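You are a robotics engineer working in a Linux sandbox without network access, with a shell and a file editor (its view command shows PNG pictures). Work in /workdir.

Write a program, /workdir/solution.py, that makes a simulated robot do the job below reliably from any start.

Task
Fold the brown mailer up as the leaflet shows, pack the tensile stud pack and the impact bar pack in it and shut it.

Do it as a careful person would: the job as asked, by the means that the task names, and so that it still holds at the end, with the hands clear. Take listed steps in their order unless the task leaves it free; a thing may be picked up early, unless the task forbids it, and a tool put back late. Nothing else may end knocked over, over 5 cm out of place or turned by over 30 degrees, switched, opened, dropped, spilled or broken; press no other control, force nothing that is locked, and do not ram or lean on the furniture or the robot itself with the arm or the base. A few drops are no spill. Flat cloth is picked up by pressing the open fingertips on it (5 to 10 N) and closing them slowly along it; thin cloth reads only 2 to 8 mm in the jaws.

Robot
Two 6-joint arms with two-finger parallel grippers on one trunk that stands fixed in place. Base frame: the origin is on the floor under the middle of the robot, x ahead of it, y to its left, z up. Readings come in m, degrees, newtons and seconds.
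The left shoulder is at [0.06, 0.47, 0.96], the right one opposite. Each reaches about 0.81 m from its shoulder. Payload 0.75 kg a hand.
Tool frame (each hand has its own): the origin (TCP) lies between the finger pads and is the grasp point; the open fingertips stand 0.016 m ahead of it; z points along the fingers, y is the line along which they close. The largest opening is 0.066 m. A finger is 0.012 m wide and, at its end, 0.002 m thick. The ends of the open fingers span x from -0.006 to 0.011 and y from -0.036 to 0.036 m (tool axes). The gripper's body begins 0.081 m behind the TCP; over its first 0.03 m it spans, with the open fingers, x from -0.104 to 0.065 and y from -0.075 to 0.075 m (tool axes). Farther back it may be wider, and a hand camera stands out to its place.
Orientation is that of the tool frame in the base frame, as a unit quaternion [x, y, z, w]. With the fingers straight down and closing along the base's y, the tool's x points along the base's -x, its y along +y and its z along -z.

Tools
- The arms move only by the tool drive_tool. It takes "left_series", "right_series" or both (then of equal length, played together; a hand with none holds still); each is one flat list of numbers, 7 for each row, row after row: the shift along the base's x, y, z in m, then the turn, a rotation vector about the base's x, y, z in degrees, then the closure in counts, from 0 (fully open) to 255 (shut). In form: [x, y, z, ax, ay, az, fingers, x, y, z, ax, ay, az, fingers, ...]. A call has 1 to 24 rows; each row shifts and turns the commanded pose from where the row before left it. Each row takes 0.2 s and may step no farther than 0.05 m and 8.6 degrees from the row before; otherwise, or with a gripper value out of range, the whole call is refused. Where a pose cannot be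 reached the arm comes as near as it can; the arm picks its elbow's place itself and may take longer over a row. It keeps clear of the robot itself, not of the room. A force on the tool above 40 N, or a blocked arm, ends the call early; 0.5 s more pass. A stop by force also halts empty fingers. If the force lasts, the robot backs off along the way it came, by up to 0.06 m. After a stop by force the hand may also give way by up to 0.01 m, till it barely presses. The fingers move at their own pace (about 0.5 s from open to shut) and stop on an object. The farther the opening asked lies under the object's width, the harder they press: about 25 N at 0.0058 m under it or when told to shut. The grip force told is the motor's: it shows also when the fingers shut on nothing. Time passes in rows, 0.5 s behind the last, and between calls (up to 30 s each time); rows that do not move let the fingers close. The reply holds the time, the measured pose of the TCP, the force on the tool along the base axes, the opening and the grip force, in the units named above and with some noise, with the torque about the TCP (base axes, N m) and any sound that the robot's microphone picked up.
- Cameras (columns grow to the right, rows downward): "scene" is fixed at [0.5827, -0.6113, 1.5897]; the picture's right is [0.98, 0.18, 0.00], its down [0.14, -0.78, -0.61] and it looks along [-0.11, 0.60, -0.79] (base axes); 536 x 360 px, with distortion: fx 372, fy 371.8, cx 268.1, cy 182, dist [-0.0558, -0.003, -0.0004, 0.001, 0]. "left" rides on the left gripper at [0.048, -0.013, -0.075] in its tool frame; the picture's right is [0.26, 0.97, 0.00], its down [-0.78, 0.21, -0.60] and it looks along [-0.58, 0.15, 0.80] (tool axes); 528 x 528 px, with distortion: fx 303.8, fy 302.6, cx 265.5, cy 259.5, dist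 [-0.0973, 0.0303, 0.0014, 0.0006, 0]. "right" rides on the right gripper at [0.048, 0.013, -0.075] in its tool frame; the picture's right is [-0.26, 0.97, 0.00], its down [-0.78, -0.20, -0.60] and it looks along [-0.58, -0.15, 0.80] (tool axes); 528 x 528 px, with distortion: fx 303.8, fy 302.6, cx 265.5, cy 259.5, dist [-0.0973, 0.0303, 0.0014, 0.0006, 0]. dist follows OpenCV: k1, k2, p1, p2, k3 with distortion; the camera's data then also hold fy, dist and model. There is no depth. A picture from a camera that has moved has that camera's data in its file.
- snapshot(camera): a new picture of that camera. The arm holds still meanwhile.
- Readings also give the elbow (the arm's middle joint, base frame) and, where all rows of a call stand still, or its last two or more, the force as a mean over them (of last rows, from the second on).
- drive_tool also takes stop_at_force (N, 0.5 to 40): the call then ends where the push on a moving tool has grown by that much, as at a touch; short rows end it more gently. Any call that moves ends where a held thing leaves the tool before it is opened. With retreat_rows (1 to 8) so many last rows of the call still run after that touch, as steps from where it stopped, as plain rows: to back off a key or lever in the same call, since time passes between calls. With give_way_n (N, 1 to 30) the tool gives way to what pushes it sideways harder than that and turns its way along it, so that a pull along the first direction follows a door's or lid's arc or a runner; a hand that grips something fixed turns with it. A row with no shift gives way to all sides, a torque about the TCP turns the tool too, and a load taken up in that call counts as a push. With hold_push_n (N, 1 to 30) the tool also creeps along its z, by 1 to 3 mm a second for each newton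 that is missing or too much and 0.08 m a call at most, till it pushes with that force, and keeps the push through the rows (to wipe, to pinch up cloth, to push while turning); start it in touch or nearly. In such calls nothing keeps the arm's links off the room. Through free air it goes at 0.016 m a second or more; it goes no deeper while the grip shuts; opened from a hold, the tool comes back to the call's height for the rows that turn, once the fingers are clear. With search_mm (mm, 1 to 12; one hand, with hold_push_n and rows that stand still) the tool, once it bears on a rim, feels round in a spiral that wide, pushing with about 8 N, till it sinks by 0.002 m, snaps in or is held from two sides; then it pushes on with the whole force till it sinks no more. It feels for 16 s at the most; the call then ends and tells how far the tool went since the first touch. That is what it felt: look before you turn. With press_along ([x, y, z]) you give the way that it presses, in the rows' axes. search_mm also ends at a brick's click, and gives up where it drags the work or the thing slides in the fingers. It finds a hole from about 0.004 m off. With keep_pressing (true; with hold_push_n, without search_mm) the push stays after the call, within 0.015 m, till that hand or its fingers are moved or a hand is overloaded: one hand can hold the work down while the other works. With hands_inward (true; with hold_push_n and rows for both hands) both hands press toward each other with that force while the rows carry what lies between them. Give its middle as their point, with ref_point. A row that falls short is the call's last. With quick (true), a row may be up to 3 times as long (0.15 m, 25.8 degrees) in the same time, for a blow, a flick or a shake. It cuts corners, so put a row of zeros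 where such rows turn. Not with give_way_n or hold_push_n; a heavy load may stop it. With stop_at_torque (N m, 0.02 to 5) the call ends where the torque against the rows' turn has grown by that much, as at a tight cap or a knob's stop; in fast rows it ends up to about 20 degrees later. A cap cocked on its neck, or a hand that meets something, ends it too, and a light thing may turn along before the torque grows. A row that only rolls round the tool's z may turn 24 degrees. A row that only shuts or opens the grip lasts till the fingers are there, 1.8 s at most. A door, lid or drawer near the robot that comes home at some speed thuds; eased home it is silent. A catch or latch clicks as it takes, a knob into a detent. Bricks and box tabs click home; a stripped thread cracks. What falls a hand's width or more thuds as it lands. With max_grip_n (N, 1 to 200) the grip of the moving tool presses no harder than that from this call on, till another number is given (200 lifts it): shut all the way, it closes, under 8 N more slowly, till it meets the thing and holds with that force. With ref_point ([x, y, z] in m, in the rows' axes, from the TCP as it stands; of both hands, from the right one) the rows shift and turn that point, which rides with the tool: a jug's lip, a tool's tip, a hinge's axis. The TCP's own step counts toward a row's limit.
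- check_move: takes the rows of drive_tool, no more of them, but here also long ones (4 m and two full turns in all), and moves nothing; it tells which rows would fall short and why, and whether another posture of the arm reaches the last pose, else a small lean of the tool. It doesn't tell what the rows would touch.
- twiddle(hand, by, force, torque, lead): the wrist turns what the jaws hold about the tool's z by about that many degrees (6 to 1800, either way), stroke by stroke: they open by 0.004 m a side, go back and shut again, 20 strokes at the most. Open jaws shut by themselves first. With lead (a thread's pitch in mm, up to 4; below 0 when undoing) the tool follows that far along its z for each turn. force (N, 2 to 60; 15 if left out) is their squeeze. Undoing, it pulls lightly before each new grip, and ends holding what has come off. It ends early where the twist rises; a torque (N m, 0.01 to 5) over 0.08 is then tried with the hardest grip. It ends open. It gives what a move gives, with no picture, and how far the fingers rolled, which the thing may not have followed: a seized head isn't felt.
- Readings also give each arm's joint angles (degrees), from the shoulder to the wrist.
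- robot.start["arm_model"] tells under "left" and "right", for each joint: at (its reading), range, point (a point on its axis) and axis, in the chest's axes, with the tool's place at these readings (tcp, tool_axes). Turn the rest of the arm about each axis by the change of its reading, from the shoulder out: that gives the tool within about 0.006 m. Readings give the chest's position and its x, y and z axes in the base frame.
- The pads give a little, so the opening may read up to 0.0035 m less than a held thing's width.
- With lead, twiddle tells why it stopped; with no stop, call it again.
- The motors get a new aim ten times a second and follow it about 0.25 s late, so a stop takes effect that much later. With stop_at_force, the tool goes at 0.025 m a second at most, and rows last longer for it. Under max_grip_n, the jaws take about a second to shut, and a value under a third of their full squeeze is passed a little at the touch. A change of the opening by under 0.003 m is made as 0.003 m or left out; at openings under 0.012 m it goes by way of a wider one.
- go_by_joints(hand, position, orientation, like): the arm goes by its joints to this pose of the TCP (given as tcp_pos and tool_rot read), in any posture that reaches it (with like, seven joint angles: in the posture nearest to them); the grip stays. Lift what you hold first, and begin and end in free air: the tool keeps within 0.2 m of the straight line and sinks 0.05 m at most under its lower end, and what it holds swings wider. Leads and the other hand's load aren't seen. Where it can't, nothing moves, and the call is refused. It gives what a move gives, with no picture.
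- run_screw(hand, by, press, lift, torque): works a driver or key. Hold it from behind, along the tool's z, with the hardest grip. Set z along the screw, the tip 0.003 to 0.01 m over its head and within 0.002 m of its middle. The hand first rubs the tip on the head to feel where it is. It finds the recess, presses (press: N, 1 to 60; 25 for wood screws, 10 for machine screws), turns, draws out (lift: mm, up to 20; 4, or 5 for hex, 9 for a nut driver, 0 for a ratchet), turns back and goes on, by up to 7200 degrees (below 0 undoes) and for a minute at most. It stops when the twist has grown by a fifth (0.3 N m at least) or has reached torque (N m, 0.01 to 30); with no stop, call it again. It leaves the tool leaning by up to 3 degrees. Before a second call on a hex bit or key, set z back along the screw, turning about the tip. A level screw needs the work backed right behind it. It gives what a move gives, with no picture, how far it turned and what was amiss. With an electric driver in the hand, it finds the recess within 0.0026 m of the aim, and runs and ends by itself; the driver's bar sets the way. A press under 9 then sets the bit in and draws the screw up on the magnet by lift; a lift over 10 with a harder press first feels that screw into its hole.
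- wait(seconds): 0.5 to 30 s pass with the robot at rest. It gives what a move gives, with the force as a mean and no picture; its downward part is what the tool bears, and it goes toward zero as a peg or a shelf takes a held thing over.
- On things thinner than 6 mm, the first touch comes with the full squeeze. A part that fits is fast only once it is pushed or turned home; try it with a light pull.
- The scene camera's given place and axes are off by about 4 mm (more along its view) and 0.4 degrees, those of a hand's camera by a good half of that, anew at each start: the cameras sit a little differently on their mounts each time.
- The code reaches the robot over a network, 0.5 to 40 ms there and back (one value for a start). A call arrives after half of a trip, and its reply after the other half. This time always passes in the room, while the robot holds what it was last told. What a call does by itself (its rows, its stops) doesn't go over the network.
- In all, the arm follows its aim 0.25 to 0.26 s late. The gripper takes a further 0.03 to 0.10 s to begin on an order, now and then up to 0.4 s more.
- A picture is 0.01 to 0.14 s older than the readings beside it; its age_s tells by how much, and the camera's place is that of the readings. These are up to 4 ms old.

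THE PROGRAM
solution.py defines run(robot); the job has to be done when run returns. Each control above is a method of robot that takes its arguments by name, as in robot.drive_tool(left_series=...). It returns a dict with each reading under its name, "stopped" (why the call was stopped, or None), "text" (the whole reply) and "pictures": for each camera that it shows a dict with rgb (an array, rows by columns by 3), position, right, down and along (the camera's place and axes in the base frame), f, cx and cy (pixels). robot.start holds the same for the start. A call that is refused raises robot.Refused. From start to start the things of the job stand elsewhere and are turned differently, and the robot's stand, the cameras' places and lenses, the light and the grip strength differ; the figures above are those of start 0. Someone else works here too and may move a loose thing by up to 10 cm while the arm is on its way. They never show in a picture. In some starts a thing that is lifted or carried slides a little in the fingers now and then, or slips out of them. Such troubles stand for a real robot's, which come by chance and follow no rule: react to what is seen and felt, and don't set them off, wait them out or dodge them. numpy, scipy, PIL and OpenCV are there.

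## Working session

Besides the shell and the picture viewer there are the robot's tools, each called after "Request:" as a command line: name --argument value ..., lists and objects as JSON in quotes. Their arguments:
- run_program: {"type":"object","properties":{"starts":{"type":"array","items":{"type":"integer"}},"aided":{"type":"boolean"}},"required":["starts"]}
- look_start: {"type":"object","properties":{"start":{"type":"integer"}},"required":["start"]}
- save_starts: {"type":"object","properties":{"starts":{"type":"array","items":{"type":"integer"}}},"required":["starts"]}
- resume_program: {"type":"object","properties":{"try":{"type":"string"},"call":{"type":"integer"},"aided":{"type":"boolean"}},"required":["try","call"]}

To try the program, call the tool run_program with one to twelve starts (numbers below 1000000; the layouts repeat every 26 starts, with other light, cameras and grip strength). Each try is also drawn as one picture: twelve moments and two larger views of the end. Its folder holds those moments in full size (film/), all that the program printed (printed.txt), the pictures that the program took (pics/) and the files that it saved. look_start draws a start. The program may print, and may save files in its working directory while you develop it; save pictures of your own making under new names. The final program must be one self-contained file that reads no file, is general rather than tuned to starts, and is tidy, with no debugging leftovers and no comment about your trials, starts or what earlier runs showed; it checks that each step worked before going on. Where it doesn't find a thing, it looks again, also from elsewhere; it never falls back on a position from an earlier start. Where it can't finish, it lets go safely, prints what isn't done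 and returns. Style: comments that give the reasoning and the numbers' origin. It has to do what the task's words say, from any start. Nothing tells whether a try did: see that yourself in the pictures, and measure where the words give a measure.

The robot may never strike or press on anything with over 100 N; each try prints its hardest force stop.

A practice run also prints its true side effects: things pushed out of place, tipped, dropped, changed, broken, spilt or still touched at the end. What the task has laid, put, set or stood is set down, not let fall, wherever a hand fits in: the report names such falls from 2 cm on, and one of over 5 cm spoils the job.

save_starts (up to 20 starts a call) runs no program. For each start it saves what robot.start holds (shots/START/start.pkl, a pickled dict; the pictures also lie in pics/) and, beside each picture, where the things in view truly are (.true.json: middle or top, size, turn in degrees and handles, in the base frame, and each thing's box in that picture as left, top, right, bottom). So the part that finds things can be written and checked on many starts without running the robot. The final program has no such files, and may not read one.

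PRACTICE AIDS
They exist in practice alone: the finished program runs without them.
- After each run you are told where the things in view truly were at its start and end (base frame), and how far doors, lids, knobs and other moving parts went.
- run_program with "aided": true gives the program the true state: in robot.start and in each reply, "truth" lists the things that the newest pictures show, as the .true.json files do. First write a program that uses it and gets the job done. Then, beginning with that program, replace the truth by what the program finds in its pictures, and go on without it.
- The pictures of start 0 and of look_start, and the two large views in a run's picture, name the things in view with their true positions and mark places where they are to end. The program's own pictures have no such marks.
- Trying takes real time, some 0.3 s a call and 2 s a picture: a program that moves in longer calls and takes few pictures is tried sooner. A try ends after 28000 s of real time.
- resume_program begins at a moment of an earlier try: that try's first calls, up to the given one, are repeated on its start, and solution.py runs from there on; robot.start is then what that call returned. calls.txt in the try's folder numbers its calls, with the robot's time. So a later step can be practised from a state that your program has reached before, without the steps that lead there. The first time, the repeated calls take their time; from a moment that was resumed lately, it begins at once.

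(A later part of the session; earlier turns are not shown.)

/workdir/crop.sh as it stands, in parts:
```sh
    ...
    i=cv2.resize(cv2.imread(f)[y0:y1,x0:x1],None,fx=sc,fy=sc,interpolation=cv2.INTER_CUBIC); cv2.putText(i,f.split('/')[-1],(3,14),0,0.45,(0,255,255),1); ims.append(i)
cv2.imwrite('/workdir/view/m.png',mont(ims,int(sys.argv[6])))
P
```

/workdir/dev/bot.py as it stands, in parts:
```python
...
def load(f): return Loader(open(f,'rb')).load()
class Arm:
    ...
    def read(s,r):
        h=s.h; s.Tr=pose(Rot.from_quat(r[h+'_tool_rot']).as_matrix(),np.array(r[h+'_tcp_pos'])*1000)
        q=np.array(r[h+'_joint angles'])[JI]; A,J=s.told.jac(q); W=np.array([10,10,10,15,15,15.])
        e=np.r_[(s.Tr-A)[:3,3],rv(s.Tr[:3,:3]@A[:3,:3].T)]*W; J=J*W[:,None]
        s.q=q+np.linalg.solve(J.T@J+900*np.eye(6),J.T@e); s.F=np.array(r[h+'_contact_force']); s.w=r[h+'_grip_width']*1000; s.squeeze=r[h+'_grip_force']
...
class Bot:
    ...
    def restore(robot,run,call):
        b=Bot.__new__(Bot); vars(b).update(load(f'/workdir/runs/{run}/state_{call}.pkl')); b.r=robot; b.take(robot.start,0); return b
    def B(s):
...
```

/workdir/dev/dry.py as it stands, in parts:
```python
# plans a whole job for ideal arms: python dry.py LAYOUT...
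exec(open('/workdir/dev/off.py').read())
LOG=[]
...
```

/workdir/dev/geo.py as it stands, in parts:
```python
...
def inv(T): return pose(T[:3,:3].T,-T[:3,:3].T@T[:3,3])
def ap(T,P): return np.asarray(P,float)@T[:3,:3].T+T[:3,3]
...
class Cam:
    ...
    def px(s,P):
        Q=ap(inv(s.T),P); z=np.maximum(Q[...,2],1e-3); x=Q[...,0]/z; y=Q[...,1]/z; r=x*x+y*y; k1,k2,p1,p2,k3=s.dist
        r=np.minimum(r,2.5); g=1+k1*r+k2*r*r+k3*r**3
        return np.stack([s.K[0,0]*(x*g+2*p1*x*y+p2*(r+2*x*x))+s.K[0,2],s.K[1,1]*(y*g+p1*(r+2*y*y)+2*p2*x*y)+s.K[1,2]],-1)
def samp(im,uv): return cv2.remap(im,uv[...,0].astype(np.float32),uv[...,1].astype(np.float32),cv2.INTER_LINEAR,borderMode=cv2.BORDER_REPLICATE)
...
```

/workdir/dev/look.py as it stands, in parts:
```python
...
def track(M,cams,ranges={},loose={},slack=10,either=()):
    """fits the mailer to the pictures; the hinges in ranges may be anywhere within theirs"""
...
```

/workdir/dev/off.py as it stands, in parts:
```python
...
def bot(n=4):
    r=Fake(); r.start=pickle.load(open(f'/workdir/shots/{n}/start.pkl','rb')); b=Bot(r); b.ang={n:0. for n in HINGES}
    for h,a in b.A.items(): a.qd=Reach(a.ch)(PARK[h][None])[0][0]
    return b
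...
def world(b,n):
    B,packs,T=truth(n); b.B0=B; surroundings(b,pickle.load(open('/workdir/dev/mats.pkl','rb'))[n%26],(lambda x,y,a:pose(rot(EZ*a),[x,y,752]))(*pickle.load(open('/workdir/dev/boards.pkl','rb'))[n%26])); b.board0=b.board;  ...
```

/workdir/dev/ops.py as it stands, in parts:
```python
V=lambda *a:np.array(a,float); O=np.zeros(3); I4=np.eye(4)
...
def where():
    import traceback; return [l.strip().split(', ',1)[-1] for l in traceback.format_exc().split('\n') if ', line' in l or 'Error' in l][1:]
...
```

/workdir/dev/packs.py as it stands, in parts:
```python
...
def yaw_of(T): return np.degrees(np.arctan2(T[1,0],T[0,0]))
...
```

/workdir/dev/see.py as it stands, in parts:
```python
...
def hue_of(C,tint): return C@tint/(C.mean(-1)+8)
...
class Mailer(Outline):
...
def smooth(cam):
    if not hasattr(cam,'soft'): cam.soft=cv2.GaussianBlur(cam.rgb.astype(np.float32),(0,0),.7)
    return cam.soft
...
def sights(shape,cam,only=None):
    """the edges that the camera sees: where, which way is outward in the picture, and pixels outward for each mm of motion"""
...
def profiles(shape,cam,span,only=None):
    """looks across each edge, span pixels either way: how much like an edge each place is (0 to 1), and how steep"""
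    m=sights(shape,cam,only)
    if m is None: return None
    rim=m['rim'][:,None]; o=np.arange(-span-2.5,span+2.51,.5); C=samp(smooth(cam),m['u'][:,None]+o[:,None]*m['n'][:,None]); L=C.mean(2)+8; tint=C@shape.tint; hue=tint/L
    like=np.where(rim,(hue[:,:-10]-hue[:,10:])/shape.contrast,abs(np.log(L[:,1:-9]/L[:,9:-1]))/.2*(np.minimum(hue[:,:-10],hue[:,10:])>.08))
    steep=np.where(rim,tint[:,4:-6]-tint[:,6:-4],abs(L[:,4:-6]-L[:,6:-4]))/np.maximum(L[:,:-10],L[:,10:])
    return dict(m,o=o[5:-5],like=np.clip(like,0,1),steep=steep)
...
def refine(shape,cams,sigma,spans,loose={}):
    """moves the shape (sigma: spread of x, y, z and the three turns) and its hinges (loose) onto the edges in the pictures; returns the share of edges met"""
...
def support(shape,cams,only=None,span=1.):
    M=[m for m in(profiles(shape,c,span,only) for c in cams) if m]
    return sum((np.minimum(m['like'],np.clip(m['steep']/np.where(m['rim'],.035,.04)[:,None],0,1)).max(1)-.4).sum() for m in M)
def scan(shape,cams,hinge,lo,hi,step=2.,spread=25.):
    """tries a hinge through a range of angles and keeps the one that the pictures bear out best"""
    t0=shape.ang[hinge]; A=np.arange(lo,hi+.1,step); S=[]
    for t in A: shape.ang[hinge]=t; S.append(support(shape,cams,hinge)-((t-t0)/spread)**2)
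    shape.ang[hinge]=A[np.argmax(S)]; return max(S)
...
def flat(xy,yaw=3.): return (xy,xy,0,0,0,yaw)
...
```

```bash
cd /workdir && for s in 143 134 152 137 139 146; do echo "--- $s"; awk '/===== tuck 0/{p=1} /===== press/{p=0} p' runs/109_start$s/log.txt | grep -E "=====|look|corner[2579] |dwelt" | sed 's/wingL=[^ ]* wingR=[^ ]* //; s/ raw.*\] -[0-9.]* [0-9.]* / /' | cut -c1-170; done
```

```text
--- 143
===== tuck 0
866 look 0.98 325 err [-3.3  3.1] 0.9 {'lid': (46, 0), 'tuck': (51, -2)}
876 corner2 0.0 0 w=42 r tip [ -0.4 -44.3 113. ] err [-0.4 -0.9 -0.3] P [-0.7  4.5 -3.1] lid=48.3 back=91.3 tuck=103.3
879 corner5 0.0 0 w=41 r tip [ -0.  -39.5  93.2] err [-0.   6.7  7.6] P [-0.7  1.4 -7.1] lid=52.5 back=91.3 tuck=125.1
881 corner7 0.0 0 w=41 r tip [  1.7 -48.8  69.3] err [ 1.7  3.5 -0.9] P [ 0.3 -0.1 -4.1] lid=68.4 back=91.3 tuck=122.2
883 corner9 0.0 0 w=41 r tip [ -1.2 -56.8  66. ] err [-1.2 -0.6  3.6] P [-1.3  0.1 -1.7] lid=71.0 back=91.3 tuck=110.0
885 dwelt w=41 r tip [ -1.8 -60.   66.8] err [-1.8 -3.8  4.5] P [-1.4  1.  -3.4] lid=70.7 back=91.3 tuck=103.7
893 look 0.97 410 err [-2.7  2.3] 0.4 {'lid': (71, 0), 'tuck': (102, -6)}
--- 134
===== tuck 0
767 look 0.95 272 err [-0.4 -9.6] -0.2 {'lid': (46, 0), 'tuck': (51, -1)}
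774 corner2 0.0 0 w=42 r tip [ -0.5 -43.4 110.6] err [-0.5  0.9 -1.3] P [-0.2  3.6 -2.4] lid=48.9 back=91.3? tuck=106.9
777 corner5 0.0 0 w=43 r tip [ -0.7 -43.6  91.8] err [-0.7  2.7  6.4] P [ -2.9   3.5 -10.3] lid=55.9 back=91.3? tuck=118.5
779 corner7 0.0 0 w=43 r tip [  1.6 -52.8  68.4] err [ 1.6 -0.4 -1.7] P [ 2.5 -0.3 -2. ] lid=70.6 back=91.3? tuck=114.0
781 corner9 0.0 0 w=42 r tip [  1.8 -56.8  63.7] err [ 1.8 -0.6  1.5] P [-0.9  1.5  0.2] lid=72.9 back=91.3? tuck=106.6
783 dwelt w=42 r tip [  1.9 -58.5  64.5] err [ 1.9 -2.2  2.4] P [-1.6  2.4 -1.1] lid=72.8 back=91.3? tuck=102.8
795 look 0.98 375 err [-0.  -9.3] -0.1 {'lid': (73, 1), 'tuck': (102, -4)}
--- 152
===== tuck 0
773 look 0.98 325 err [ 2.7 -7.2] -0.2 {'lid': (47, 0), 'tuck': (52, 0), 'wingR': (88, -3)}
780 corner2 0.0 0 w=42 r tip [ -0.8 -46.4 108.7] err [-0.8 -1.1 -1.4] P [2.9 2.7 1.5] lid=50.2 back=91.3 tuck=102.4
783 corner5 0.0 0 w=42 r tip [ -1.6 -39.8  89.4] err [-1.6  6.8  4.3] P [ 0.1  1.3 -6. ] lid=54.9 back=91.2 tuck=124.6
785 corner7 0.0 0 w=43 r tip [  1.4 -48.9  67.8] err [ 1.4  3.6 -2. ] P [ 0.4 -0.4 -2.6] lid=69.1 back=91.3 tuck=121.7
787 corner9 0.0 0 w=42 r tip [ -1.8 -54.7  65.1] err [-1.8  1.7  3.3] P [-3.   0.6  0.2] lid=70.6 back=91.3 tuck=111.7
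789 dwelt w=42 r tip [ -2.2 -57.1  66.4] err [-2.2 -0.6  4.5] P [-2.9  1.2 -1. ] lid=70.2 back=91.3 tuck=107.2
801 look 0.97 422 err [ 2.4 -8. ] 0.0 {'lid': (70, 1), 'tuck': (102, -4), 'wingR': (88, -4)}
--- 137
===== tuck 0
780 look 0.98 344 err [-1.3 -4.9] 0.5 {'lid': (52, 0), 'tuck': (49, 0)}
787 corner2 0.0 0 w=42 r tip [ -1.1 -48.4 102.9] err [-1.1  0.7  0.7] P [-1.1  4.9 -5.8] lid=52.4 back=91.2 tuck=102.2
790 corner5 0.0 0 w=41 r tip [  2.8 -42.   89.2] err [2.8 5.  4.5] P [ 0.3  1.7 -3.6] lid=56.1 back=91.3 tuck=125.0
792 corner7 0.0 0 w=41 r tip [  2.4 -47.2  68.4] err [ 2.4  5.7 -0.9] P [-4.1  1.9 -5.9] lid=68.6 back=91.3 tuck=124.2
794 corner9 0.0 0 w=41 r tip [ -5.  -58.7  65. ] err [-5.  -2.   3.7] P [-1.4  0.2  0.8] lid=71.2 back=91.3 tuck=111.6
796 dwelt w=40 r tip [ -6.2 -61.3  66.8] err [-6.2 -4.6  5.5] P [-2.   1.3 -1.2] lid=70.5 back=91.3 tuck=105.9
805 look 0.97 434 err [-1.8 -3.7] 0.0 {'lid': (70, 1), 'tuck': (102, -4)}
--- 139
===== tuck 0
678 look 0.96 314 err [2.3 3.4] -0.6 {'lid': (47, 1), 'tuck': (52, -2)}
685 corner2 0.1 0 w=43 r tip [ -0.4 -46.4 112. ] err [-0.4 -2.1  0.6] P [ 0.5  4.  -0.7] lid=49.4 back=91.3 tuck=101.5
688 corner5 0.0 0 w=41 r tip [  2.6 -42.6  90.3] err [2.6 3.4 4.3] P [ 2.1  0.2 -2.7] lid=55.6 back=91.3 tuck=126.5
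690 corner7 0.0 0 w=42 r tip [  3.2 -47.3  72. ] err [3.2 4.7 1.4] P [ 0.4 -0.6 -4.7] lid=65.6 back=91.3 tuck=124.8
692 corner9 0.0 0 w=42 r tip [  4.  -52.6  65.1] err [4.  3.4 2.4] P [ 1.4 -4.1  3.3] lid=69.6 back=91.3 tuck=122.0
694 dwelt w=42 r tip [  3.7 -55.2  65.9] err [3.7 0.8 3.2] P [ 2.2 -4.   2.2] lid=69.1 back=91.3 tuck=120.4
703 look 0.94 423 err [3.7 2.3] 0.1 {'lid': (58, 1), 'tuck': (71, -1)}
===== tuck 1
723 look 0.96 332 err [1.7 3.6] 0.3 {'lid': (48, 1), 'tuck': (58, -2)}
730 corner2 0.0 0 w=42 r tip [  0.4 -43.3 111.3] err [0.4 1.6 2.5] P [-0.4  3.1 -2.8] lid=49.7 back=90.9 tuck=107.6
733 corner5 0.0 0 w=42 r tip [ -0.2 -43.   92. ] err [-0.2  2.1  5. ] P [-1.   1.9 -6. ] lid=55.8 back=91.1 tuck=121.3
735 corner7 0.0 0 w=42 r tip [  0.8 -50.3  70.4] err [ 0.8  1.  -1.3] P [ 1.2 -0.2 -1.3] lid=68.4 back=91.3 tuck=123.1
737 corner9 0.0 0 w=41 r tip [  1.4 -54.4  67.6] err [1.4 1.  3.7] P [-1.6  1.   0. ] lid=69.5 back=91.3 tuck=117.2
739 dwelt w=41 r tip [  1.4 -55.4  68.4] err [1.4 0.  4.6] P [-0.8  0.7 -0.6] lid=69.1 back=91.3 tuck=114.5
748 look 0.95 399 err [3.6 3. ] 0.4 {'lid': (66, 1), 'tuck': (103, -5)}
--- 146
===== tuck 0
884 look 0.99 325 err [-0.4  0.7] 0.2 {'lid': (47, 0), 'tuck': (51, -1)}
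894 corner2 0.1 0 w=43 r tip [  0.1 -48.3 111.1] err [ 0.1 -2.9  0.9] P [6.1 1.4 2.6] lid=48.9 back=91.2 tuck=97.6
897 corner5 6.5 0 w=41 r tip [  1.8 -43.4  91.2] err [1.8 3.4 6.3] P [ 0.7  0.4 -3.3] lid=57.2 back=91.3 tuck=116.7
899 corner7 3.9 0 w=41 r tip [  4.  -50.7  70.3] err [4.  2.  0.7] P [-0.3 -0.2 -4.1] lid=69.5 back=91.3 tuck=111.5
901 corner9 2.4 0 w=43 r tip [  0.7 -62.9  62.5] err [ 0.7 -6.3  0.8] P [ 2.6 -0.9  2.7] lid=74.9 back=91.3 tuck=100.7
903 dwelt w=43 r tip [  1.5 -63.9  63.5] err [ 1.5 -7.4  1.9] P [ 2.  -0.5  2.1] lid=74.7 back=91.3 tuck=100.8
912 look 0.92 410 err [-0.6  0.2] -0.2 {'lid': (75, 1), 'tuck': (101, -6)}
```

```bash
cd /workdir && awk '/===== wings 0/{p=1} p' runs/109_start133/log.txt | grep -E "=====|look|held" | cut -c1-200 | head -8; cat > dev/relook.py <<'E'
exec(open('/workdir/dev/off.py').read())
f=sys.argv[1]; cams,B0,ang,ranges,loose,slack,Bt,true=load('/workdir/runs/'+f)
M=Mailer(B0.copy(),dict(ang)); M.hidden=list(ranges); refine(M,cams,flat(10,3),(9,6,4,3),loose); M.hidden=[]
print({k:(round(true[k]),round(M.ang[k])) for k in ranges})
for n in HINGES:
    if n in ranges:
        A=np.arange(ranges[n][0],ranges[n][1]+.1,4); out=[]
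        for t in A: M.ang[n]=t; out.append([round(support(M,[c],n)) for c in cams])
        print(n,*[f'{t:.0f}:{o}'.replace(' ','') for t,o in zip(A,out)]); scan(M,cams,n,*ranges[n])
ims=[]
for c in cams:
    im=np.ascontiguousarray(c.rgb[...,::-1]).copy(); m=sights(M,c)
    for u,r in zip(m['u'],m['rim']): cv2.circle(im,tuple(np.round(u).astype(int)),1,(0,255,0) if r else (255,0,0),-1)
    ims.append(cv2.copyMakeBorder(im,0,528-im.shape[0],0,0,0))
cv2.imwrite('/workdir/view/m.png',np.hstack(ims))
E
python dev/relook.py 109_start148/look_949.pkl
```

```text
===== wings 0
800 look 0.93 452 err [-2.9 -2.1] -0.2 {}
833 held w=0 l tip [-7.  -8.6 87.7] err [ 3.  -4.  -3.6] P [-4.1 -2.2  0.8] raw 4 4 box [ 2.  2. -0.] -85.0 0 wingL=88.3 wingR=88.3 lid=67.9 back=91.3 tuck=0.6
841 look 0.91 452 err [-3.2 -2.7] 0.2 {'lid': (52, 1), 'tuck': (1, 1), 'wingL': (88, -39), 'wingR': (88, -48)}
===== wings 1
847 look 0.93 471 err [-2.9 -3. ] 0.1 {'wingL': (88, -38), 'wingR': (88, -48)}
883 held w=0 l tip [-11.2  -8.   84.5] err [-1.2  0.2 -4.2] P [ 1.7 -0.  -2.1] raw 4 4 box [-4. 22. -0.] -92.0 0 wingL=88.5 wingR=88.5 lid=74.0 back=91.3 tuck=-1.3
892 look 0.90 450 err [-2.6 -3.6] 0.2 {'lid': (57, 1), 'tuck': (-1, -4), 'wingL': (88, -36), 'wingR': (88, -60)}
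{'lid': (68, 73), 'tuck': (103, 100)}
lid 40:[-5,-15,23] 44:[-6,-2,27] 48:[-13,-1,30] 52:[-11,-1,35] 56:[1,8,47] 60:[15,11,64] 64:[35,22,85] 68:[65,89,86] 72:[54,116,84] 76:[12,83,75] 80:[7,35,45] 84:[10,43,25] 88:[20,60,15] 92:[12,45,5]
tuck 20:[-3,10,2] 24:[-3,11,2] 28:[-5,11,2] 32:[-5,12,1] 36:[-5,12,1] 40:[-4,12,0] 44:[-3,13,-1] 48:[-3,12,0] 52:[-3,12,0] 56:[-9,12,2] 60:[-10,12,5] 64:[-4,12,25] 68:[13,12,27] 72:[0,12,0] 76:[-1,12,0] 80:[-1,12,0] 84:[-1,15,0] 88:[0,18,2] 92:[5,29,4] 96:[4,33,2] 100:[3,28,1] 104:[2,30,0] 108:[0,17,0] 112:[0,0,0] 116:[0,0,0]
```

View /workdir/view/m.png

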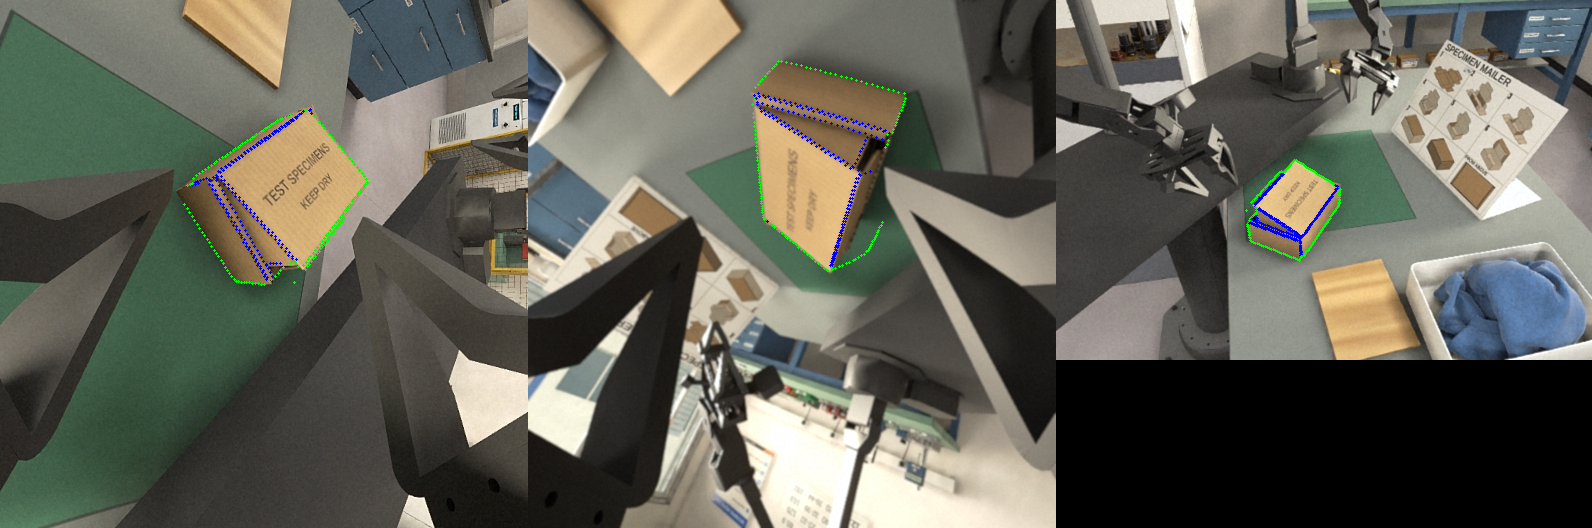

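```bash
cd /workdir && python dev/relook.py 109_start133/look_841.pkl
```

```text
{'lid': (52, 52), 'tuck': (1, 0), 'wingL': (88, 90), 'wingR': (88, 90)}
lid -10:[-37,-33,12] -6:[-32,-33,-8] -2:[-33,-31,-6] 2:[-34,-29,10] 6:[-31,-26,19] 10:[-36,-28,26] 14:[-45,-36,12] 18:[-40,-37,19] 22:[-40,-48,18] 26:[-11,-51,16] 30:[-8,-51,16] 34:[-11,-52,18] 38:[-9,-41,27] 42:[-9,26,49] 46:[-6,9,81] 50:[2,-8,100] 54:[31,22,101] 58:[63,80,100] 62:[14,33,98] 66:[6,24,82] 70:[-1,9,65] 74:[-6,4,57]
tuck -14:[-6,-13,31] -10:[-5,-12,31] -6:[0,-7,31] -2:[10,15,31] 2:[24,31,31] 6:[17,27,31] 10:[10,1,31] 14:[-3,-1,31]
wingL 0:[7,-10,-6] 4:[7,-9,-6] 8:[7,-6,-6] 12:[4,0,-5] 16:[4,0,-5] 20:[16,0,-7] 24:[16,0,-5] 28:[14,0,-5] 32:[13,0,-3] 36:[15,0,-1] 40:[15,0,1] 44:[14,0,7] 48:[13,0,15] 52:[12,0,5] 56:[12,0,0] 60:[11,0,0] 64:[13,0,0] 68:[14,0,0] 72:[15,0,0] 76:[16,0,0] 80:[19,0,0] 84:[22,0,0] 88:[22,0,0] 92:[20,0,0] 96:[20,0,0]
wingR 0:[-6,-4,15] 4:[-8,-3,15] 8:[-10,-3,16] 12:[-10,-2,16] 16:[-5,-2,16] 20:[0,10,29] 24:[0,11,30] 28:[0,16,30] 32:[0,19,29] 36:[0,19,29] 40:[0,19,29] 44:[0,18,29] 48:[0,16,28] 52:[0,13,28] 56:[0,10,23] 60:[0,9,22] 64:[0,9,18] 68:[0,10,19] 72:[0,11,18] 76:[0,14,20] 80:[0,18,20] 84:[0,21,21] 88:[0,23,20] 92:[0,17,20] 96:[0,19,19]
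```

View /workdir/view/m.png

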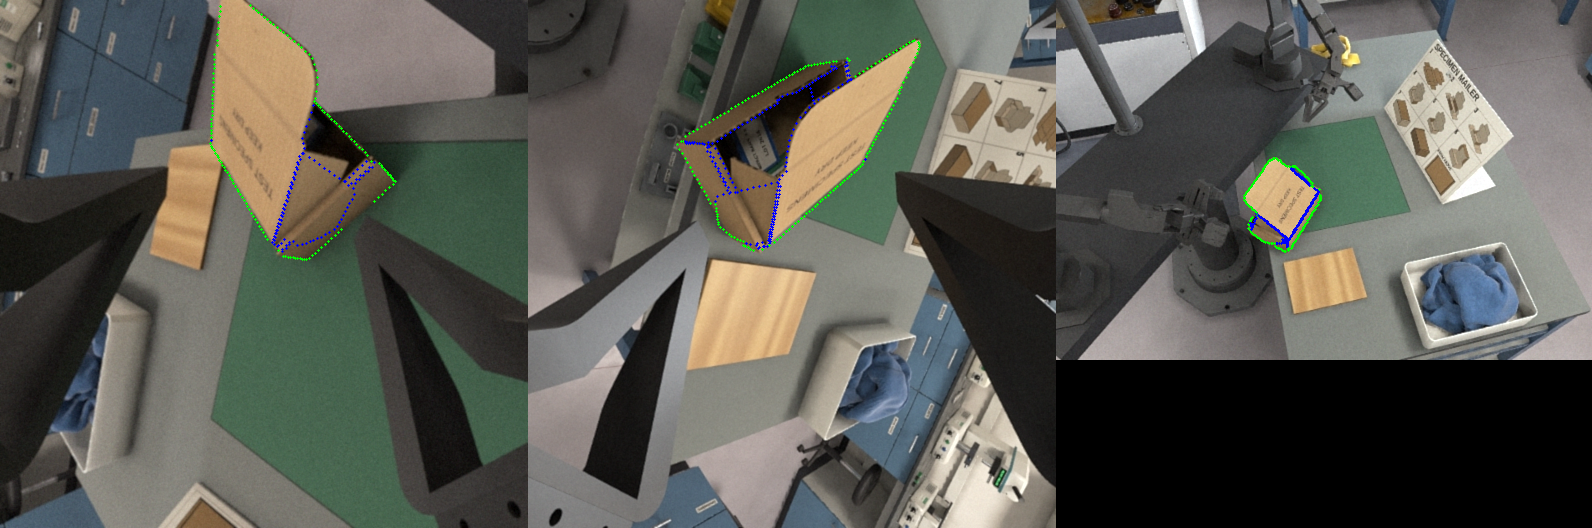

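```bash
cd /workdir && ls runs/*/look_*.pkl | wc -l; grep -h -E "look .*'wing[LR]': \([0-9]+" runs/*/log.txt | grep -oE "'wing[LR]': \([-0-9]+, [-0-9]+\)" | awk -F'[(,)]' '{print int($2/10)*10, ($3>7||$3<-7)?"bad":"ok"}' | sort -n | uniq -c; echo; grep -E "^[0-9]+ look" runs/10[5-9]*/log.txt | python3 -c "
import sys,re
n=0
for l in sys.stdin:
    n+=1
    bad=[(k,int(a),int(d)) for k,a,d in re.findall(r\"'(\w+)': \((-?\d+), (-?\d+)\)\",l) if abs(int(d))>8]
    if bad: print(l.split('/')[1],l.split(':')[1].split()[0],l.split()[2],bad)
print(n)
" | head -70
```

```text
1681
      1 0 bad
     27 0 ok
      1 20 ok
      1 30 bad
      1 30 ok
      1 40 ok
      1 50 bad
      2 50 ok
      8 80 bad
     73 80 ok

107_start100 495 0.89 [('innerR', 10, 18)]
107_start100 505 0.88 [('innerR', 10, 18)]
107_start100 510 0.84 [('innerR', 10, 17)]
107_start100 515 0.90 [('innerR', 10, 18)]
107_start100 520 0.91 [('innerR', 10, 18)]
107_start78 463 0.90 [('innerR', 11, 21)]
107_start78 474 0.89 [('innerR', 11, 21)]
107_start78 479 0.89 [('innerR', 11, 20)]
107_start78 484 0.86 [('innerR', 11, 20)]
107_start78 606 0.85 [('innerL', 28, 9)]
107_start94 268 0.85 [('wingL', -14, 11)]
107_start97 542 0.87 [('innerL', 28, 12)]
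107_start97 562 0.79 [('innerL', 28, 11)]
108_start109 431 0.52 [('back', 44, 43), ('bearR', -4, 69)]
108_start109 451 0.58 [('back', 44, 43), ('bearR', -4, 69)]
108_start109 479 0.55 [('back', 45, 42)]
108_start109 511 0.56 [('back', 45, 14)]
108_start109 544 0.57 [('back', 26, 70), ('bearL', -2, -10)]
108_start125 756 0.85 [('topL', 95, -15), ('innerL', 85, 14), ('wingL', 39, -9), ('topR', 95, -14), ('innerR', 85, 15)]
108_start125 775 0.88 [('topL', 94, -14), ('innerL', 85, 13), ('topR', 95, -14), ('innerR', 85, 15)]
108_start125 781 0.89 [('topL', 94, -14), ('innerL', 85, 13), ('topR', 95, -14), ('innerR', 85, 15)]
108_start125 819 0.94 [('topL', 94, -14), ('innerL', 85, 13), ('topR', 95, -14), ('innerR', 85, 15)]
108_start125 839 0.93 [('topL', 94, -14), ('innerL', 85, 13), ('topR', 94, -14), ('innerR', 85, 15)]
108_start125 865 0.97 [('topL', 94, -14), ('innerL', 85, 13), ('topR', 94, -14), ('innerR', 85, 14)]
108_start125 879 0.85 [('topL', 94, -14), ('innerL', 85, 13), ('topR', 94, -14), ('innerR', 85, 14)]
109_start133 841 0.91 [('wingL', 88, -39), ('wingR', 88, -48)]
109_start133 847 0.93 [('wingL', 88, -38), ('wingR', 88, -48)]
109_start133 892 0.90 [('wingL', 88, -36), ('wingR', 88, -60)]
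109_start133 898 0.91 [('wingL', 88, -35), ('wingR', 88, -60)]
109_start133 939 0.88 [('topR', 95, -14), ('innerR', 85, 13)]
109_start133 949 0.92 [('topR', 95, -14), ('innerR', 85, 13)]
109_start146 359 0.86 [('wingL', -15, 15)]
109_start148 317 0.86 [('wingL', -15, 11)]
109_start148 949 0.91 [('tuck', 103, -35)]
109_start148 959 0.92 [('tuck', 103, -32)]
109_start148 969 0.94 [('tuck', 103, -31)]
109_start154 234 0.88 [('front', 9, 11)]
1014
```

```bash
cd /workdir && cat > dev/regress.py <<'E'
exec(open('/workdir/dev/off.py').read())
import glob
def log(*a): pass
mode=sys.argv[1]
def support2(shape,cams,only=None,span=1.):
    S=0
    for c in cams:
        m=profiles(shape,c,span,only)
        if not m: continue
        C=samp(smooth(c),(m['u']-3*m['n'])[None])[0]; bare=hue_of(C,shape.tint)<.05
        S+=(np.minimum(m['like'],np.clip(m['steep']/np.where(m['rim'],.035,.04)[:,None],0,1)).max(1)-.4-1.2*bare).sum()*(.4 if c.name=='scene' else 1)
    return S
if mode=='new': support=support2
n=bad=0; E=[]
for f in sorted(glob.glob('/workdir/runs/10[89]_*/look_*.pkl')):
    cams,B0,ang,ranges,loose,slack,Bt,true=load(f)
    if not ranges or Bt is None or isinstance(Bt,dict) or np.linalg.norm((B0-Bt)[:2,3])>16: continue
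    M=Mailer(B0.copy(),dict(ang)); share=track(M,cams,ranges,loose); e={k:(round(true[k]),round(M.ang[k]-true[k])) for k in ranges if abs(M.ang[k]-true[k])>6 and ranges[k][0]-3<true[k]<ranges[k][1]+3}; n+=1
    if e: bad+=1; print(f[14:],round(share,2),e,flush=True)
print(mode,n,bad)
E
export OMP_NUM_THREADS=1; (timeout 560 python dev/regress.py old > /tmp/r_old.txt 2>&1 &  timeout 560 python dev/regress.py new > /tmp/r_new.txt 2>&1; wait); cat /tmp/r_old.txt /tmp/r_new.txt
```

```text
108_start109/look_431.pkl 0.52 {'bearR': (-4, 69)}
108_start112/look_445.pkl 0.86 {'innerR': (17, -7)}
109_start133/look_841.pkl 0.91 {'wingL': (88, -39), 'wingR': (88, -48)}
109_start146/look_912.pkl 0.92 {'tuck': (101, -6)}
109_start148/look_949.pkl 0.91 {'tuck': (103, -35)}
109_start154/look_234.pkl 0.88 {'front': (9, 11)}
old 387 6
108_start109/look_431.pkl 0.52 {'bearR': (-4, 69)}
108_start109/look_479.pkl 0.56 {'bearR': (-4, 111)}
108_start112/look_445.pkl 0.86 {'innerR': (17, -7)}
109_start146/look_912.pkl 0.93 {'tuck': (101, -7)}
new 387 4
```

```bash
cd /workdir && for d in runs/109_*; do echo "$(basename $d) first $(ls -tr --time-style=+%T -l $d/*.pkl | head -1 | awk '{print $6}') last $(ls -t --time-style=+%T -l $d/*.pkl | head -1 | awk '{print $6}') calls $(wc -l < $d/calls.txt) pics $(ls $d/pics/*.png 2>/dev/null | wc -l)"; done; ls runs/109_start143 | grep -v pkl; df -h /workdir | tail -1; grep -n "" runs/109_start143/log.txt | sed -n 1,75p | cut -c1-190
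```

```text
109_start133 first 04:01:48 last 04:37:09 calls 949 pics 196
109_start134 first 04:01:52 last 04:35:15 calls 821 pics 181
109_start135 first 04:01:33 last 04:27:35 calls 741 pics 169
109_start137 first 04:01:27 last 04:33:16 calls 820 pics 172
109_start139 first 04:01:26 last 04:33:05 calls 763 pics 160
109_start141 first 04:01:42 last 04:33:12 calls 837 pics 200
109_start143 first 04:01:18 last 04:37:53 calls 908 pics 190
109_start146 first 04:01:31 last 04:36:36 calls 925 pics 184
109_start148 first 04:01:17 last 04:39:11 calls 969 pics 202
109_start152 first 04:01:43 last 04:33:19 calls 815 pics 165
109_start154 first 04:01:53 last 04:30:00 calls 782 pics 173
109_start155 first 04:01:04 last 04:27:20 calls 727 pics 154
calls.txt
film
film.png
log.txt
pics
printed.txt
solution.py
/dev/vda        252G   13G   69G  16% /
1:mat [329. 177.] -45 board 1.00 [ 528. -171.] 26
2:views 18 unmoved 0.94 [-0.04  0.03]
3:cal [0.9 1.4 1.4] [285.3  97.4 742. ] -67.7 [2.3 2.4 0.6]
4:   left [-0.1 -0.4 -0.2 -1.1  0.6  1.4] [ 0.6 -0.3 -0.8] [0.  0.4 0. ]
5:   right [ 0.5  0.5 -0.6 -0.4 -1.6 -0.5] [-0.6  0.3  0.8] [0.2 0.1 0. ]
6:mat [327. 180.] -45 board 1.00 [ 529. -169.] 26
7:  board 0.85 41 [-0.9  3.3] [0.4 0.4 0.3]
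8:  see ten 0 0.93 0.87 [ 502. -128.  756.] 26.0 0 err [4.9 3.8 0.8] 0.5 in box [289. 120.  15.] -86
9:  board 0.75 44 [ 0.  -0.1] [0.4 0.4 0.3]
10:  see imp 0 0.81 0.81 [ 544. -214.  756.] 26.0 0 err [5.3 4.  0.9] 0.7 in box [384. 126.  15.] -86
11:84 look 0.93 762 err [-1.4  2.9] 0.3 {}
12:MARK room call 84 t 169
13:===== room 0
14:plan board right 0 {}
15:90 above w=0 r tip [339.8  41.1  16.6] err [-2.1 -0.3 -0.5] P [0.7 0.1 0.6] raw 3 11 box [ 1. -3. -1.] -68.0 0
16:91 on w=0 r tip [342.4  47.2   1.7] err [0.8 1.8 0.6] P [-0.4  1.3 -0.9] raw 3 12 box [ 1. -3. -1.] -68.0 0
17:92 nudged w=0 r tip [339.   82.1   2.2] err [ 0.2 -0.1  1.1] P [-0.2  1.5 -0.5] raw 4 16 box [ 1. -3. -1.] -68.0 0
18:  board 0.88 48 [-3.   1.3] [0.4 0.4 0.3]
19:  see ten 0 1.00 0.90 [ 529. -110.  756.] 29.0 0 err [3.1 3.3 0.9] 0.7 in box [282. 151.  15.] -83
20:  board 0.84 43 [-1.1  0.2] [0.5 0.5 0.3]
21:  see imp 0 0.79 0.81 [ 575. -194.  756.] 29.0 0 err [4.6 3.7 0.9] 0.1 in box [377. 162.  15.] -83
22:105 look 0.92 643 err [-1.2  3. ] 0.3 {}
23:room 14 [29. 18.]
24:DONE room {'back': 0, 'lid': 0, 'front': 0}
25:MARK ready imp call 105 t 199
26:===== ready imp 0
27:  see imp 0 0.71 0.65 [ 575. -194.  756.] 29.0 0 err [5.2 3.9 1. ] 0.3 in box [377. 162.  15.] -83
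28:  see imp 1 0.81 0.82 [ 575. -194.  756.] 29.0 0 err [5.4 4.6 0.9] 0.3 in box [377. 162.  15.] -83
29:  board 0.78 49 [ 0.5 -0.2] [0.4 0.3 0.3]
30:  see ten 0 0.88 0.88 [ 529. -110.  756.] 29.0 0 err [4.  4.1 1. ] 0.7 in box [282. 151.  15.] -83
31:move in impact bar pack 7 {'finger': 4, 'body': 11} [362.  19. 751.] 5
32:DONE ready imp {'back': 0, 'lid': 0, 'front': 0}
33:MARK ready ten call 115 t 212
34:===== ready ten 0
35:  board 0.72 50 [ 0.3 -0. ] [0.4 0.3 0.3]
36:  see ten 0 0.89 0.87 [ 529. -110.  756.] 29.0 0 err [4.1 4.  0.9] 0.8 in box [282. 151.  15.] -83
37:  see imp 0 0.79 0.81 [ 575. -194.  756.] 29.0 0 err [5.2 4.5 0.9] 0.3 in box [377. 162.  15.] -83
38:move aside tensile stud pack 1 {} [ 500. -260.  746.] 120
39:  held 0.82 84 66 [-0.4 -0.3 -2.2] [ 0.3  0.8 -0.2] ('true', array([-3.7, -3.7,  1.3]), 0)
40:129 grip w=42 r tip [281.9 151.4  15.6] err [-0.3 -0.2  1.1] P [ 1.1 -3.8  2.8] raw 2 13 box [ 1. -3. -1.] -68.0 0
41:  held 0.23 20 42 [-2.5 -2.1 -0. ] [ 0.2 -0.3  0.1] ('true', array([ -3.7,  -2.6, -25.5]), 0)
42:STOP 132 stopped in row 1 (right hand): the held thing left the tool; 0 19 [array([-2.,  1., -1.]), array([-12., -10.,   2.])]
43:FAILED line 1290, in <lambda> line 1217, in fetch line 1191, in carry line 544, in go line 230, in go line 203, in drive
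44:  off aim left [-1.  1. -4.] 0.4 lost
45:  off aim right [-2. -2. -8.] 0.8 lost
46:146 look 0.92 673 err [-1.4  2.9] 0.3 {}
47:MARK ready ten call 146 t 249
48:===== ready ten 1
49:  see ten 0 0.92 0.95 [ 526. -112.  756.] 29.0 0 err [4.  2.6 0.8] 0.8 in box [283. 148.  15.] -83
50:  board 0.69 48 [-0.5  1. ] [0.4 0.3 0.3]
51:  see imp 0 0.78 0.81 [ 575. -194.  756.] 29.0 0 err [4.5 3.7 0.9] 0.2 in box [377. 162.  15.] -83
52:move aside tensile stud pack 1 {} [ 500. -260.  746.] 120
53:  held 0.82 84 66 [ 0.6  1.  -2.1] [ 0.2  0.7 -0.1] ('true', array([-4.5, -3.6,  1.3]), 0)
54:160 grip w=42 r tip [283.3 150.4  13.7] err [-0.2  1.5 -0.6] P [-0.6  2.3 -2.7] raw 2 11 box [ 1. -3. -1.] -68.0 0
55:  held 0.88 81 42 [ 0.1 -0.1 -2.2] [0.1 0.1 0. ] ('true', array([-4.1, -3.9,  1.8]), 0)
56:STOP 163 stopped in row 6 (right hand): the held thing left the tool; 0 19 [array([-2.,  2., -1.]), array([-1., -1.,  1.])]
57:FAILED line 1290, in <lambda> line 1217, in fetch line 1191, in carry line 544, in go line 230, in go line 203, in drive
58:  off aim left [-0.  1. -2.] 0.4 lost
59:  off aim right [ 0. -2. -2.] 0.5 lost
60:177 look 0.92 672 err [-1.1  3.1] 0.3 {}
61:GAVE UP ready ten {'back': 0, 'lid': 0, 'front': 0}
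62:MARK loosen call 177 t 295
63:===== loosen 0
64:position loosen [(265, 75, -50)]
65:plan shift left 9 {}
66:plan shift right 0 {}
67:181 glance 0.90 412 458 [-0.4  0.2] -0.0
68:194 shift l tip [-115.6  -34.7    3.3] err [2.7 3.  0.6] P [  1.   -5.7 -14.5] r tip [136.4  16.6   0.4] err [1.7 5.  0.4] P [ -0.2   3.6 -14.4] raw 11 15 box [ 12. -18.  -0.] -54.0 0
69:201 look 0.91 660 err [-0.7  4.2] 0.3 {}
70:shifted [ 1.63 12.92] -3.694206083946562
71:position loosen [(265, 75, -50)]
72:plan shift left 9 {}
73:plan shift right 0 {}
74:204 glance 0.91 458 502 [-0.3  0.2] -0.1
75:216 shift l tip [-128.9    9.6    3.6] err [ 1.5  0.9 -0.2] P [-0.2 -4.3 -9.2] r tip [126.8  -8.9   1.4] err [-0.1 -4.1  0.1] P [ -1.2  -3.2 -12.1] raw 11 15 box [ -0. -16.  -0.] -52.0 0
```

```bash
cd /workdir && cat > dev/edge.py <<'E'
exec(open('/workdir/dev/off.py').read())
ims=[]
for n in (2,3,11,13,24,25):
    b=bot(n); B,packs,T=world(b,n); st=pickle.load(open(f'/workdir/shots/{n}/start.pkl','rb')); c=Cam(st['pictures']['scene']); im=cv2.resize(np.ascontiguousarray(c.rgb[...,::-1]),None,fx=2,fy=2,interpolation=cv2.INTER_CUBIC)
    for y,col in((-215,(0,0,255)),(-265,(255,0,0))):
        for u in c.px(ap(b.mat,[(x,y,-2) for x in range(-100,701,25)])): cv2.circle(im,tuple(np.round(u*2+.5).astype(int)),2,col,-1)
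    for u in c.px(ap(b.mat,[(600,y,-2) for y in range(-200,200,25)])): cv2.circle(im,tuple(np.round(u*2+.5).astype(int)),2,(0,255,255),-1)
    for p in((375,-140),(400,-140),(500,-260)): cv2.circle(im,tuple(np.round(c.px(V(*p,738))*2).astype(int)),5,(255,0,255),1)
    ims.append(im[200:720,260:800]); print(n,b.mat[:2,3].round(),b.mat[:2,3].sum().round(),round(yaw_of(b.mat),1),ap(inv(b.mat),b.board[:3,3]).round(),round(yaw_of(b.board)))
cv2.imwrite('/workdir/view/m.png',np.vstack([np.hstack(ims[:3]),np.hstack(ims[3:])]))
E
python dev/edge.py
```

```text
2 [393. 178.] 571.0 -44.8 [ 359. -112.   12.] 137
3 [391. 252.] 644.0 -44.3 [ 334. -105.   12.] 135
11 [398. 247.] 644.0 -45.4 [395. -96.  12.] 112
13 [325. 173.] 498.0 -44.7 [ 386. -100.   12.] 26
24 [355. 290.] 645.0 -44.9 [350. -88.  12.] 153
25 [431. 213.] 644.0 -44.9 [348. -96.  12.] 137
```

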